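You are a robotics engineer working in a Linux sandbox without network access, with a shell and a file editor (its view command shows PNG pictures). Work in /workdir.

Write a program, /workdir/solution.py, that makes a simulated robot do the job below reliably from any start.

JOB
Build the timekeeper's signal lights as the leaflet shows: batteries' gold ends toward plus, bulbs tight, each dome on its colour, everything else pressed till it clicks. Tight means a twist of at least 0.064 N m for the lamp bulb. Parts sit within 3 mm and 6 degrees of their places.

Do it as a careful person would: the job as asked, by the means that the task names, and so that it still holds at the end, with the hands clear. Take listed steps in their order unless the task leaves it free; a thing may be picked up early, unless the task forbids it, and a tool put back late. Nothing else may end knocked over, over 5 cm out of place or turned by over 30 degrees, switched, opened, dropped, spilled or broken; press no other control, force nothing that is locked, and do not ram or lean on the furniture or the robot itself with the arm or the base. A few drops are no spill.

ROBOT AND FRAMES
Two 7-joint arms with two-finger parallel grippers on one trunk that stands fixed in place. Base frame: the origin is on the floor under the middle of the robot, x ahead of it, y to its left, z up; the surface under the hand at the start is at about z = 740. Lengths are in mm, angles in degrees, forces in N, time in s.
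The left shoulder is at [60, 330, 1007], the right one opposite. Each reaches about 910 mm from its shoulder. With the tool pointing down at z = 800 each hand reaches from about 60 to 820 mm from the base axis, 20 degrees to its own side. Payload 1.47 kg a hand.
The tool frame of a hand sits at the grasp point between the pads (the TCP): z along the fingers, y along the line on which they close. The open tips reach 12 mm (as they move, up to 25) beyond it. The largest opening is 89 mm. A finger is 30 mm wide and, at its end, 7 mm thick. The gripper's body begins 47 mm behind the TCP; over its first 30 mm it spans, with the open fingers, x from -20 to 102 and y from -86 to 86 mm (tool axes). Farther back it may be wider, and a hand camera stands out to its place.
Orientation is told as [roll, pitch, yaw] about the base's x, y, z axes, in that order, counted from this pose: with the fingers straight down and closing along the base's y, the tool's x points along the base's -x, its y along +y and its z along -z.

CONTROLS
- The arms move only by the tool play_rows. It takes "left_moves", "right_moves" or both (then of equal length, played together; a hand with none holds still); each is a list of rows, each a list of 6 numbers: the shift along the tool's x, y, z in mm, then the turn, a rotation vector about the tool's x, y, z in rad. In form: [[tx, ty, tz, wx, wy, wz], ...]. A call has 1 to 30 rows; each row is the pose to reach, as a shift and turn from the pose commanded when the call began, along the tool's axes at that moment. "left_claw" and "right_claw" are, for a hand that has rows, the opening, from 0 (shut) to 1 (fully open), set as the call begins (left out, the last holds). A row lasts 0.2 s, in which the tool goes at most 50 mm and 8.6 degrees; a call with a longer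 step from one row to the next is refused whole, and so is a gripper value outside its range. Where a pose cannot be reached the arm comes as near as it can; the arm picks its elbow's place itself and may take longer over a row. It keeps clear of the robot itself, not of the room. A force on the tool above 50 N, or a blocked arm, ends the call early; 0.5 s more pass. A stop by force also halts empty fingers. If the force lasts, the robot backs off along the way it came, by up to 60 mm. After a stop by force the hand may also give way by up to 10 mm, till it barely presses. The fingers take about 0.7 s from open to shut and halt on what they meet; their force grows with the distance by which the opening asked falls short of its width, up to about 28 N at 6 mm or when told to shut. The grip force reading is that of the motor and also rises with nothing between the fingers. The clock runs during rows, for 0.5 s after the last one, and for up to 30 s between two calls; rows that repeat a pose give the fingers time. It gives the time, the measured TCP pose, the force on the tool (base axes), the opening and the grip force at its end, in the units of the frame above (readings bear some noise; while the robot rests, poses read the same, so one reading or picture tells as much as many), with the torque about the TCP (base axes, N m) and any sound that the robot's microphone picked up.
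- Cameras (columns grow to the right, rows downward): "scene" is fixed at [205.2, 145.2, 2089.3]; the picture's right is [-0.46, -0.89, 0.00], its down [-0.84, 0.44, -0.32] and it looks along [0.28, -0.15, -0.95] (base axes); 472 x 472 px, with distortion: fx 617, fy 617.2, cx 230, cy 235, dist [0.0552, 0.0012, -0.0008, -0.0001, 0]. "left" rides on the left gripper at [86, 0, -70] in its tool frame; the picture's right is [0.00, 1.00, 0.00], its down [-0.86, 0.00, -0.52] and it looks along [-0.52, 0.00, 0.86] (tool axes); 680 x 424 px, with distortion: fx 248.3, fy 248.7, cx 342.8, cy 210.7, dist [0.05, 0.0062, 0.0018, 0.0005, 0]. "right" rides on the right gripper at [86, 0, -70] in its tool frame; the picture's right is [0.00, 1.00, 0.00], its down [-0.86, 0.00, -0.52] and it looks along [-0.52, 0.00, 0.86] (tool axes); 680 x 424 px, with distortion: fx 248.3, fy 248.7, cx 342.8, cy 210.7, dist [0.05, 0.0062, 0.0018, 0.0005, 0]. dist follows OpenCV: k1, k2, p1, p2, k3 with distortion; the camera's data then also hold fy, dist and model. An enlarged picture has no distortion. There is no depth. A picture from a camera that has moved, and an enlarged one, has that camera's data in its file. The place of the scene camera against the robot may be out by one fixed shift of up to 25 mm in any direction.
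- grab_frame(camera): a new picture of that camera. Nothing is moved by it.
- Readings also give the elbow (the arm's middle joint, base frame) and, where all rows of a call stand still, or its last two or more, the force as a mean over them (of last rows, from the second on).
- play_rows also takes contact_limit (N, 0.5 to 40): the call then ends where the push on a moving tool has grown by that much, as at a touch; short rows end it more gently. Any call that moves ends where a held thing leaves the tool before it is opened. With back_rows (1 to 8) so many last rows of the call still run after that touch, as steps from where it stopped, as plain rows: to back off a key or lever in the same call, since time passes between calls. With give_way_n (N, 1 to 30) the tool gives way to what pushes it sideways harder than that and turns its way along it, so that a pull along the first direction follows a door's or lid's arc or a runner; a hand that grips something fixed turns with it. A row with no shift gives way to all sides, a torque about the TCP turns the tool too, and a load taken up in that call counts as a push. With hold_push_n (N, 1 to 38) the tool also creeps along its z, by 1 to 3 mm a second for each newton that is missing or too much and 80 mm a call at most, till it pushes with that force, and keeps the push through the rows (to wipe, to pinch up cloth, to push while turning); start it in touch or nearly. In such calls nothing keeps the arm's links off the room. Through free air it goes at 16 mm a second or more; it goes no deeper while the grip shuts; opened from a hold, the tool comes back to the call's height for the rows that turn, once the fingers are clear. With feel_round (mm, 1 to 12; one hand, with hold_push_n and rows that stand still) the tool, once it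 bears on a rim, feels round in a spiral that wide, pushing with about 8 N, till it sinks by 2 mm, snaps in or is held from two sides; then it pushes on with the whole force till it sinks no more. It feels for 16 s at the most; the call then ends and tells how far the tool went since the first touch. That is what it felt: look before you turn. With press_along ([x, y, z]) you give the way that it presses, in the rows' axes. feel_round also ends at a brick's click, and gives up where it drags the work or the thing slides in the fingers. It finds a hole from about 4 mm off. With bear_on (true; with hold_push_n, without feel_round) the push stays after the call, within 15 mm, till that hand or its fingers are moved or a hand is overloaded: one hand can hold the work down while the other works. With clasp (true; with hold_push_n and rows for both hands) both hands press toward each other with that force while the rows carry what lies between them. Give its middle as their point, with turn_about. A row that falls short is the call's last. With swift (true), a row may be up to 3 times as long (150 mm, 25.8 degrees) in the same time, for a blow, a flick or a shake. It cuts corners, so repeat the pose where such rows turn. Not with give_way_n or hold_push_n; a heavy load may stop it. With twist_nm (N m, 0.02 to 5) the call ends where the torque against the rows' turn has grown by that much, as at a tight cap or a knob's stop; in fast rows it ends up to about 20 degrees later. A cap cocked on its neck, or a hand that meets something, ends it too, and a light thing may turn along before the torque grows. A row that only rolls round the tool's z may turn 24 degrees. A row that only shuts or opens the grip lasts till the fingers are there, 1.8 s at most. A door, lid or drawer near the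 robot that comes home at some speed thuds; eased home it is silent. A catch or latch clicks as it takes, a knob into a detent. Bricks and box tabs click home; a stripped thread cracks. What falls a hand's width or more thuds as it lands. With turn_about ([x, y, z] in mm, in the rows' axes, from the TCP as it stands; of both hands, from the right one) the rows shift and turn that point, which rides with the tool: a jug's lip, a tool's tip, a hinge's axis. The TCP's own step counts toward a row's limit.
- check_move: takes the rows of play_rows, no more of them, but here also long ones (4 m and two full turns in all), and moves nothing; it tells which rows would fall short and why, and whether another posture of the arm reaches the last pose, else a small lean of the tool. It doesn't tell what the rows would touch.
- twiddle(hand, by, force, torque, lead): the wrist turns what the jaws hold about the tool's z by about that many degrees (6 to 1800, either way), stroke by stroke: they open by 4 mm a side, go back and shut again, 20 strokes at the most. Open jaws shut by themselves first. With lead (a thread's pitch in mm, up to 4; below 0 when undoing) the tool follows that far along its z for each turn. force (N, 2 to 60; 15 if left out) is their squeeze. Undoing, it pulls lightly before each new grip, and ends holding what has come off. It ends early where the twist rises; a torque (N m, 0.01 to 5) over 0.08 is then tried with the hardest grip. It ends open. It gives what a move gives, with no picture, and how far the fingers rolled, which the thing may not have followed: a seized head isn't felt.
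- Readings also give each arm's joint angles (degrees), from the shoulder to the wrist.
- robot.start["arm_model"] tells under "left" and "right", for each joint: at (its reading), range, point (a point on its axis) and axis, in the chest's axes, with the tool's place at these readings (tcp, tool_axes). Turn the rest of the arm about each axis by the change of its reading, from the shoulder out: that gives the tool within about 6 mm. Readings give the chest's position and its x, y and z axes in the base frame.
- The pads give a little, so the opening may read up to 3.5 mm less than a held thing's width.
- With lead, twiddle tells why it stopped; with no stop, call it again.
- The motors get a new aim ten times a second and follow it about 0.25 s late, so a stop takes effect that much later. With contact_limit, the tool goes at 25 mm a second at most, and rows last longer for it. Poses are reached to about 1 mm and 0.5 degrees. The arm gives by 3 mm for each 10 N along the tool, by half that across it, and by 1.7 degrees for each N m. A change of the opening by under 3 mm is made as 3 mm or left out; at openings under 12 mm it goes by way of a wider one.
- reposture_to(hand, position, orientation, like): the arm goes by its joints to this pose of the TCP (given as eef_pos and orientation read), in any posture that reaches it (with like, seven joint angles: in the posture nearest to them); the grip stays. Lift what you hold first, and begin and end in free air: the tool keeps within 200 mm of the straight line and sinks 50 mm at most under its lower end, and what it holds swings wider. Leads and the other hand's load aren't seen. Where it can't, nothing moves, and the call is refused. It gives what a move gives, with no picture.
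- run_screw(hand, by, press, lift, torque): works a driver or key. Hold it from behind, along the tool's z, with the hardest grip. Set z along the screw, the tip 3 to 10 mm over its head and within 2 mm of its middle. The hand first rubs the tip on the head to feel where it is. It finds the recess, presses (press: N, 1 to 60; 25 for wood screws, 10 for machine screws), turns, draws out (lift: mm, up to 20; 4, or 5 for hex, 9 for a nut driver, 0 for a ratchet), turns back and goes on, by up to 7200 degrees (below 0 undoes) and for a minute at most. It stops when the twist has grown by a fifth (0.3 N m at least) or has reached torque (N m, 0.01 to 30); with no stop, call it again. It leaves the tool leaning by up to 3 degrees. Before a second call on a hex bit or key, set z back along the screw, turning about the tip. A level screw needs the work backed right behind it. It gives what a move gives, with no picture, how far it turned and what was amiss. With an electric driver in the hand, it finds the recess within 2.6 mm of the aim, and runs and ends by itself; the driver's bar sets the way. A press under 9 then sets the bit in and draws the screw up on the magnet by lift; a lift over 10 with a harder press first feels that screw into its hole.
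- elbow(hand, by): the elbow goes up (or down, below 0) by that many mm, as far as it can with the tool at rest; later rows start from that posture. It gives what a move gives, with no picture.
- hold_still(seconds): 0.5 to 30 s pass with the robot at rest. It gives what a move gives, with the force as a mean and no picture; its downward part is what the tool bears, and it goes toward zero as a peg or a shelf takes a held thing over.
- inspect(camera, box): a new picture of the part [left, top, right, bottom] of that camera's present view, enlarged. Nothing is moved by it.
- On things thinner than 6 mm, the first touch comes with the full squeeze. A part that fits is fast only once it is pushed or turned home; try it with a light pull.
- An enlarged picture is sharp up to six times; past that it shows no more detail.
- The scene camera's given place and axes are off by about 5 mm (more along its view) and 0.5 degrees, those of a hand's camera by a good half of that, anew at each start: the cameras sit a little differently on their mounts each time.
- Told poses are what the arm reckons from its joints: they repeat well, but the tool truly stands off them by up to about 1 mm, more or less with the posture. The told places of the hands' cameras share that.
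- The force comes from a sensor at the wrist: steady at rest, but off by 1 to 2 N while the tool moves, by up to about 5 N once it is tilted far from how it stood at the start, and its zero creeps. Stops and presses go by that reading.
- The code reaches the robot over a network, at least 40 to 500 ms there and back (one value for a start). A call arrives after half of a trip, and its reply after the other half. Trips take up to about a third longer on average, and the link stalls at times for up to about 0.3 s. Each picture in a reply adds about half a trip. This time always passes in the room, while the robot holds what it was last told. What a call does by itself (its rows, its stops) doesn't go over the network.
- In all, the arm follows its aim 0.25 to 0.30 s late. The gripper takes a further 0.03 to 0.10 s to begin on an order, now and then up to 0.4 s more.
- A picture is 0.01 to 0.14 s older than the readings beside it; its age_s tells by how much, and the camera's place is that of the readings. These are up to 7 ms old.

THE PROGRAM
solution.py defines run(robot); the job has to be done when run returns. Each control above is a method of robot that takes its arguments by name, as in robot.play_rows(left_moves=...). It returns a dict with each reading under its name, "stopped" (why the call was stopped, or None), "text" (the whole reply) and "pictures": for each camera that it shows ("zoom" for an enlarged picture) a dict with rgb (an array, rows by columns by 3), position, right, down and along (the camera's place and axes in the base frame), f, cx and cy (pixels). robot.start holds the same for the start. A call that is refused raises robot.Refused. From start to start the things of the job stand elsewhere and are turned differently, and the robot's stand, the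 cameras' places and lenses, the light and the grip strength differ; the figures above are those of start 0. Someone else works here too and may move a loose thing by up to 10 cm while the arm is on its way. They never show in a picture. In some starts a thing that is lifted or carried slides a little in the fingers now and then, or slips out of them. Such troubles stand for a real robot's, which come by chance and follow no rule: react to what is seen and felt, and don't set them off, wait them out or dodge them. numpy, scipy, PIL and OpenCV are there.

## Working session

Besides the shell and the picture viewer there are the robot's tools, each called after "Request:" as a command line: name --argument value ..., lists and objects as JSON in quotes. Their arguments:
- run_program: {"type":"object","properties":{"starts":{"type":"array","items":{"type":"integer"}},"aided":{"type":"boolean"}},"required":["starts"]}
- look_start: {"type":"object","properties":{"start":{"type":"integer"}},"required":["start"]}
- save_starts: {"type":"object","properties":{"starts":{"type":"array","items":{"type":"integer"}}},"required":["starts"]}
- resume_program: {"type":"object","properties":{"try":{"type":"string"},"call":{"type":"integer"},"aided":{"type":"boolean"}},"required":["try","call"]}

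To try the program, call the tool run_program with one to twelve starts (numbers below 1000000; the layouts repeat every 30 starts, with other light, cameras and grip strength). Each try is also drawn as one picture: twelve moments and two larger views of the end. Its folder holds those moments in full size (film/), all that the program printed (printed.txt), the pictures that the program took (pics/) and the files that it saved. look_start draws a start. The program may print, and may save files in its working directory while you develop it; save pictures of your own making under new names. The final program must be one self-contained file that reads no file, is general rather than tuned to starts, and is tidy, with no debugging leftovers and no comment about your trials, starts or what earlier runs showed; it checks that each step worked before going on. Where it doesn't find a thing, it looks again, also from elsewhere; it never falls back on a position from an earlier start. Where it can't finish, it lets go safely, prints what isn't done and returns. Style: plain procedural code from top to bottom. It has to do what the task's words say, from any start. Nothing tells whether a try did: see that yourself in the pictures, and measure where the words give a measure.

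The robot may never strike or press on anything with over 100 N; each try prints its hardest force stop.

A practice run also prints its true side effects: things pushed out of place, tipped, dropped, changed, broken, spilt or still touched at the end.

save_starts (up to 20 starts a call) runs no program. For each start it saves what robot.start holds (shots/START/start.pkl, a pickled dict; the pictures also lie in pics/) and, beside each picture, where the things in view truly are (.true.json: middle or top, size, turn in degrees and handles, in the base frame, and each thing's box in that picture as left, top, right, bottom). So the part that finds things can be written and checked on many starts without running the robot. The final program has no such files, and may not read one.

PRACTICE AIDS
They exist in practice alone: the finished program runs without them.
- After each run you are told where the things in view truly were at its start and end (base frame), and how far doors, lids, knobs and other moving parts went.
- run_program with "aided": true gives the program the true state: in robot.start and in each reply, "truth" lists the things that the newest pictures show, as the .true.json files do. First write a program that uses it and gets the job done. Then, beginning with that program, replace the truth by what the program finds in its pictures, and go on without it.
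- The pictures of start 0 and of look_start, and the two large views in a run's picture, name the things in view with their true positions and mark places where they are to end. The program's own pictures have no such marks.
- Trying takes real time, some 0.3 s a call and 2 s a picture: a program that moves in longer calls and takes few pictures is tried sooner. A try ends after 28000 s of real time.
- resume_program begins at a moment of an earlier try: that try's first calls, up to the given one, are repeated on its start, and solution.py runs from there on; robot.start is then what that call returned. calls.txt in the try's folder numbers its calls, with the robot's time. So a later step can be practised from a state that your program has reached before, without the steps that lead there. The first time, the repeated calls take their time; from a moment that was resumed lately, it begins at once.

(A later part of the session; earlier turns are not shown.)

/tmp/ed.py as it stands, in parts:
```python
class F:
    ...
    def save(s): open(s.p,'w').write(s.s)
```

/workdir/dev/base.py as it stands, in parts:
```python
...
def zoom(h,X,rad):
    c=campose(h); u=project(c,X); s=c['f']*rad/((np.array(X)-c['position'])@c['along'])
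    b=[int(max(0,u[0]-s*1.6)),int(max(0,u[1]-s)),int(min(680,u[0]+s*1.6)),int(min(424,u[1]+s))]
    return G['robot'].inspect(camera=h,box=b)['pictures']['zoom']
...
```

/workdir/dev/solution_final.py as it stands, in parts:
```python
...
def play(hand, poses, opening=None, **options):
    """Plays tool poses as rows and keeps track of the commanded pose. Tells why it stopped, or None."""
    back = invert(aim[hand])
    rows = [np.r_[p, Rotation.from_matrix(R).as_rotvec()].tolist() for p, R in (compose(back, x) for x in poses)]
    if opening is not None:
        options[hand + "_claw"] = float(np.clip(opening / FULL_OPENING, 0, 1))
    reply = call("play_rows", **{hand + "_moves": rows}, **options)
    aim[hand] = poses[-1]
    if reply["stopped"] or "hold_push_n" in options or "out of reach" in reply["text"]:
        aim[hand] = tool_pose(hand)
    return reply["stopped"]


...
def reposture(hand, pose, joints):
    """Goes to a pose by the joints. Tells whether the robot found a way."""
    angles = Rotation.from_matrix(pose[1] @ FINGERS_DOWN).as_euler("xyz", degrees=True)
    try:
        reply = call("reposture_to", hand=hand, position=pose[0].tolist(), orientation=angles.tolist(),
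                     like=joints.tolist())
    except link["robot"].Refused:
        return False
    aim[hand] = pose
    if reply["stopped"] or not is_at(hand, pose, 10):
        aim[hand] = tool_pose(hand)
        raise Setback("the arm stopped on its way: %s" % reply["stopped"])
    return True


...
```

View /tmp/p2084.png

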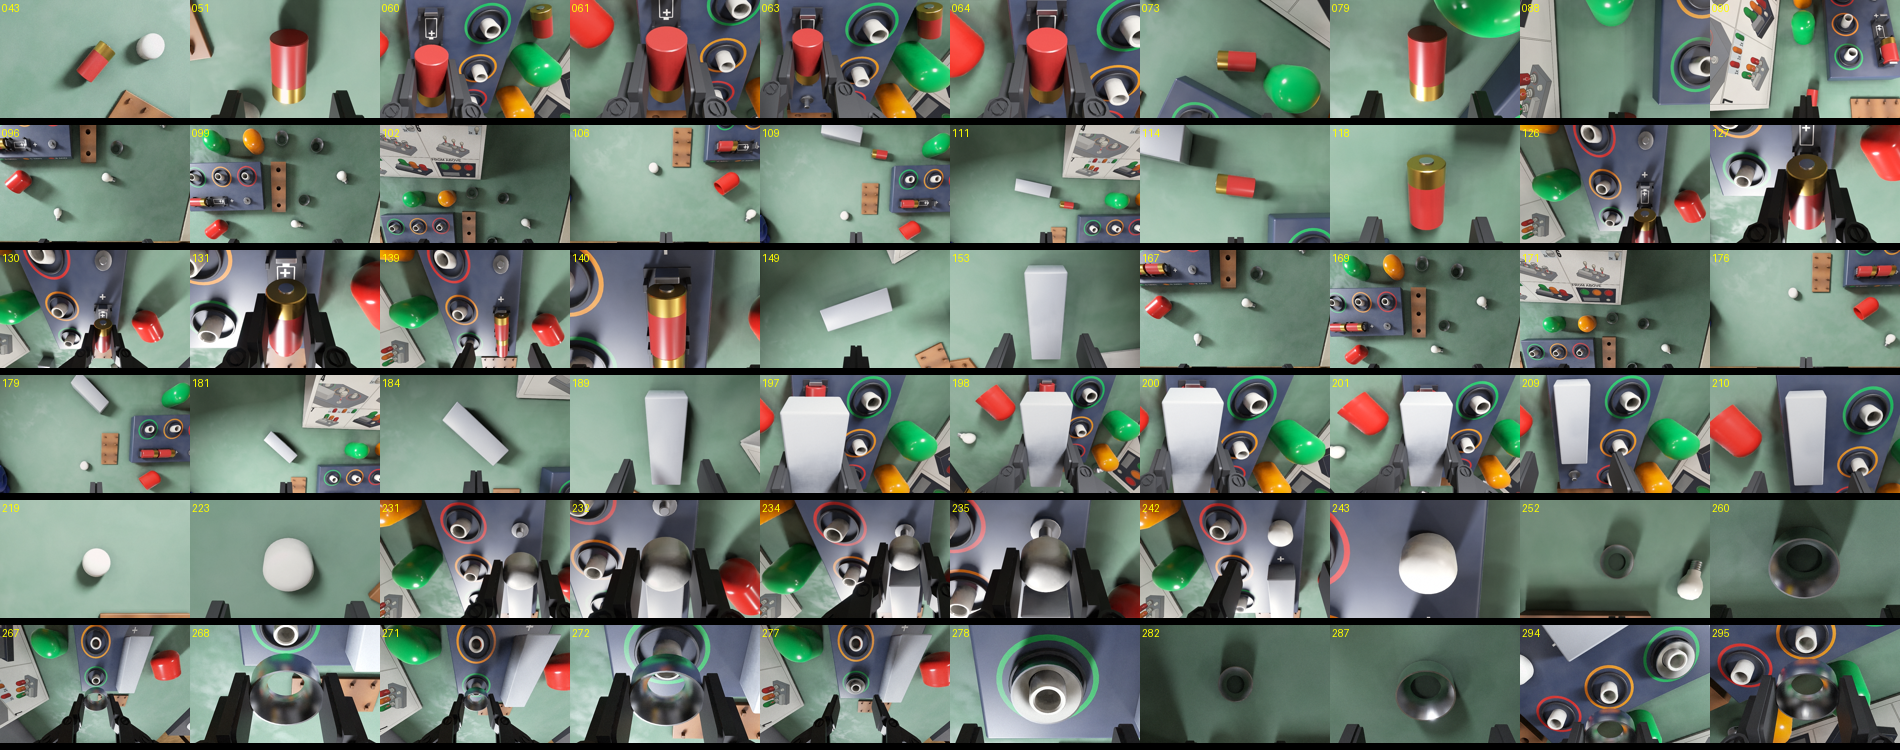

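```bash
cd /workdir && python3 - <<'E'
from PIL import Image, ImageDraw
import glob,os
fs=sorted(glob.glob('runs/053_start2084/pics/*zoom.png'))
W=Image.new('RGB',(8*236,5*150))
for i,f in enumerate(fs[-40:]):
    im=Image.open(f).convert('RGB'); im.thumbnail((236,150))
    ImageDraw.Draw(im).text((2,2),os.path.basename(f)[:3],fill='yellow')
    W.paste(im,((i%8)*236,(i//8)*150))
W.save('/tmp/p2084b.png')
E
sed -n 405,540p runs/053_start2084/calls.txt | sed 's/ s / /; s/play_rows/P/; s/reposture_to/R/; s/inspect/I/' | tr '\n' ';' | cut -c1-3000; sed -n 340,356p src/90_job.py
```

```text
405 966.9 I;406 971.5 P;407 974.3 R;408 977.2 R;409 979.2 R;410 981.9 R;411 983.2 R;412 985.3 P;413 985.7 I;414 987.5 P;415 990.8 P;416 992.7 P;417 994.8 P;418 996.2 R;419 998.1 R;420 998.5 I;421 999.1 I;422 1001.6 P;423 1002.0 I;424 1002.6 I;425 1004.4 P;426 1010.0 P;427 1012.0 P;428 1014.1 P;429 1015.5 R;430 1017.2 R;431 1017.5 I;432 1018.2 I;433 1020.9 P;434 1024.4 P;435 1027.1 P;436 1029.8 P;437 1032.3 P;438 1034.2 P;439 1035.8 R;440 1036.2 I;441 1040.1 P;442 1043.0 R;443 1045.0 R;444 1047.1 P;445 1049.4 R;446 1051.6 R;447 1053.0 R;448 1053.3 I;449 1055.1 P;450 1058.4 P;451 1060.5 P;452 1062.7 P;453 1064.0 R;454 1065.6 R;455 1066.9 P;456 1067.3 I;457 1067.9 I;458 1070.5 P;459 1070.8 I;460 1071.5 I;461 1073.3 P;462 1078.9 P;463 1080.8 P;464 1082.9 P;465 1084.7 P;466 1085.9 R;467 1087.2 R;468 1087.6 I;469 1088.2 I;470 1090.9 P;471 1094.5 P;472 1097.2 P;473 1100.0 P;474 1102.5 P;475 1104.4 P;476 1106.4 R;477 1107.7 R;478 1108.1 I;479 1112.2 P;480 1117.0 R;481 1118.2 R;482 1118.6 I;483 1120.4 P;484 1123.5 P;485 1125.4 P;486 1127.5 P;487 1130.0 P;488 1132.4 R;489 1132.8 I;490 1134.9 R;491 1135.3 I;492 1137.5 R;493 1138.8 P;494 1139.2 I;495 1142.7 R;496 1144.7 P;497 1147.4 R;498 1147.8 I;499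 1150.0 R;500 1150.3 I;501 1152.6 R;502 1153.0 I;503 1158.1 R;504 1158.5 I;505 1162.4 P;506 1166.2 R;507 1166.5 I;508 1168.3 P;509 1171.6 P;510 1173.7 P;511 1175.8 P;512 1177.5 R;513 1181.2 R;514 1183.3 R;515 1183.7 I;516 1184.3 I;517 1187.7 P;518 1188.0 I;519 1188.6 I;520 1190.4 P;521 1195.9 P;522 1197.9 P;523 1200.0 P;524 1202.4 P;525 1203.7 R;526 1206.2 R;527 1208.7 R;528 1211.5 R;529 1212.8 P;530 1213.2 I;531 1213.9 I;532 1216.6 P;533 1220.1 P;534 1222.8 P;535 1225.5 P;536 1228.0 P;537 1229.9 P;538 1231.2 P;539 1234.0 R;

def height_over(hand, goal):
    return (compose(tool_pose(hand), held[hand][1])[0] - goal[0])[2]


def downward(hand):
    return (aim[hand][1].T @ -UP).tolist()


def ease_off(hand):
    """Lets the tool give way till it hardly presses."""
    play(hand, [aim[hand]] * 8, hold_push_n=1.5, give_way_n=2, press_along=downward(hand))


def make_sure_of_case(hand):
    """Finds the case from where the hand is or, if its rings are hidden there, from a better place."""
    if look_at_case(hand):
```

View /tmp/p2084b.png

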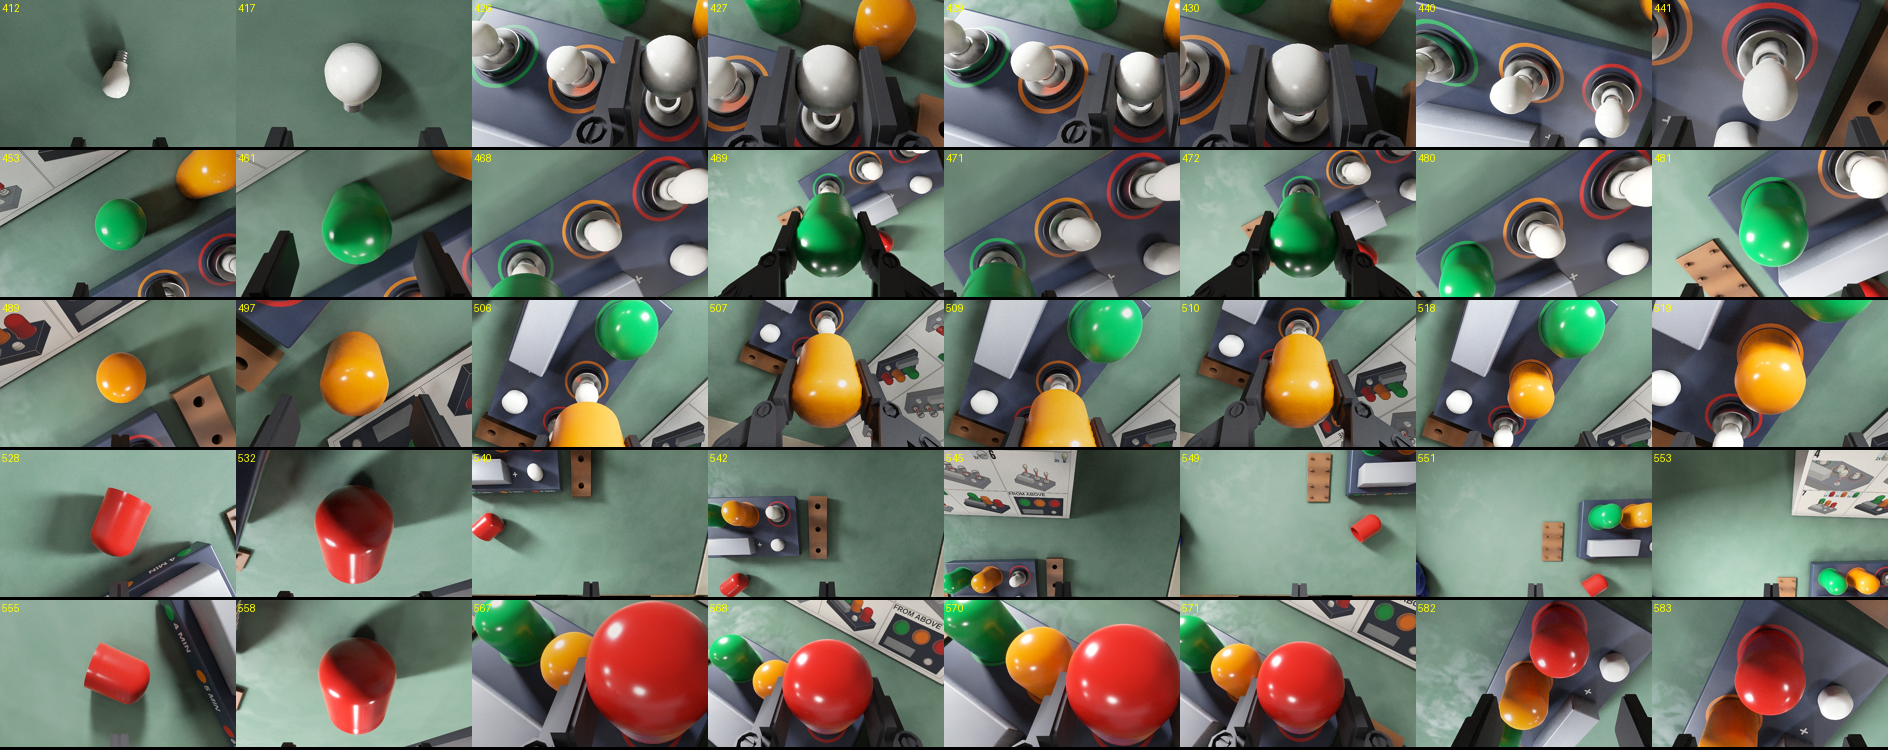

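```bash
cd /workdir && md5sum solution.py runs/053_start2093/solution.py runs/051_start2081/solution.py && python3 -m py_compile solution.py && grep -nE "open\(|pickle|truth|np\.load|imread|imwrite" solution.py; echo "file access or truth use: exit $? (1 = none)"
```

```text
daae399369d0e5a2a45b707f9f3bb025  solution.py
daae399369d0e5a2a45b707f9f3bb025  runs/053_start2093/solution.py
daae399369d0e5a2a45b707f9f3bb025  runs/051_start2081/solution.py
file access or truth use: exit 1 (1 = none)
```

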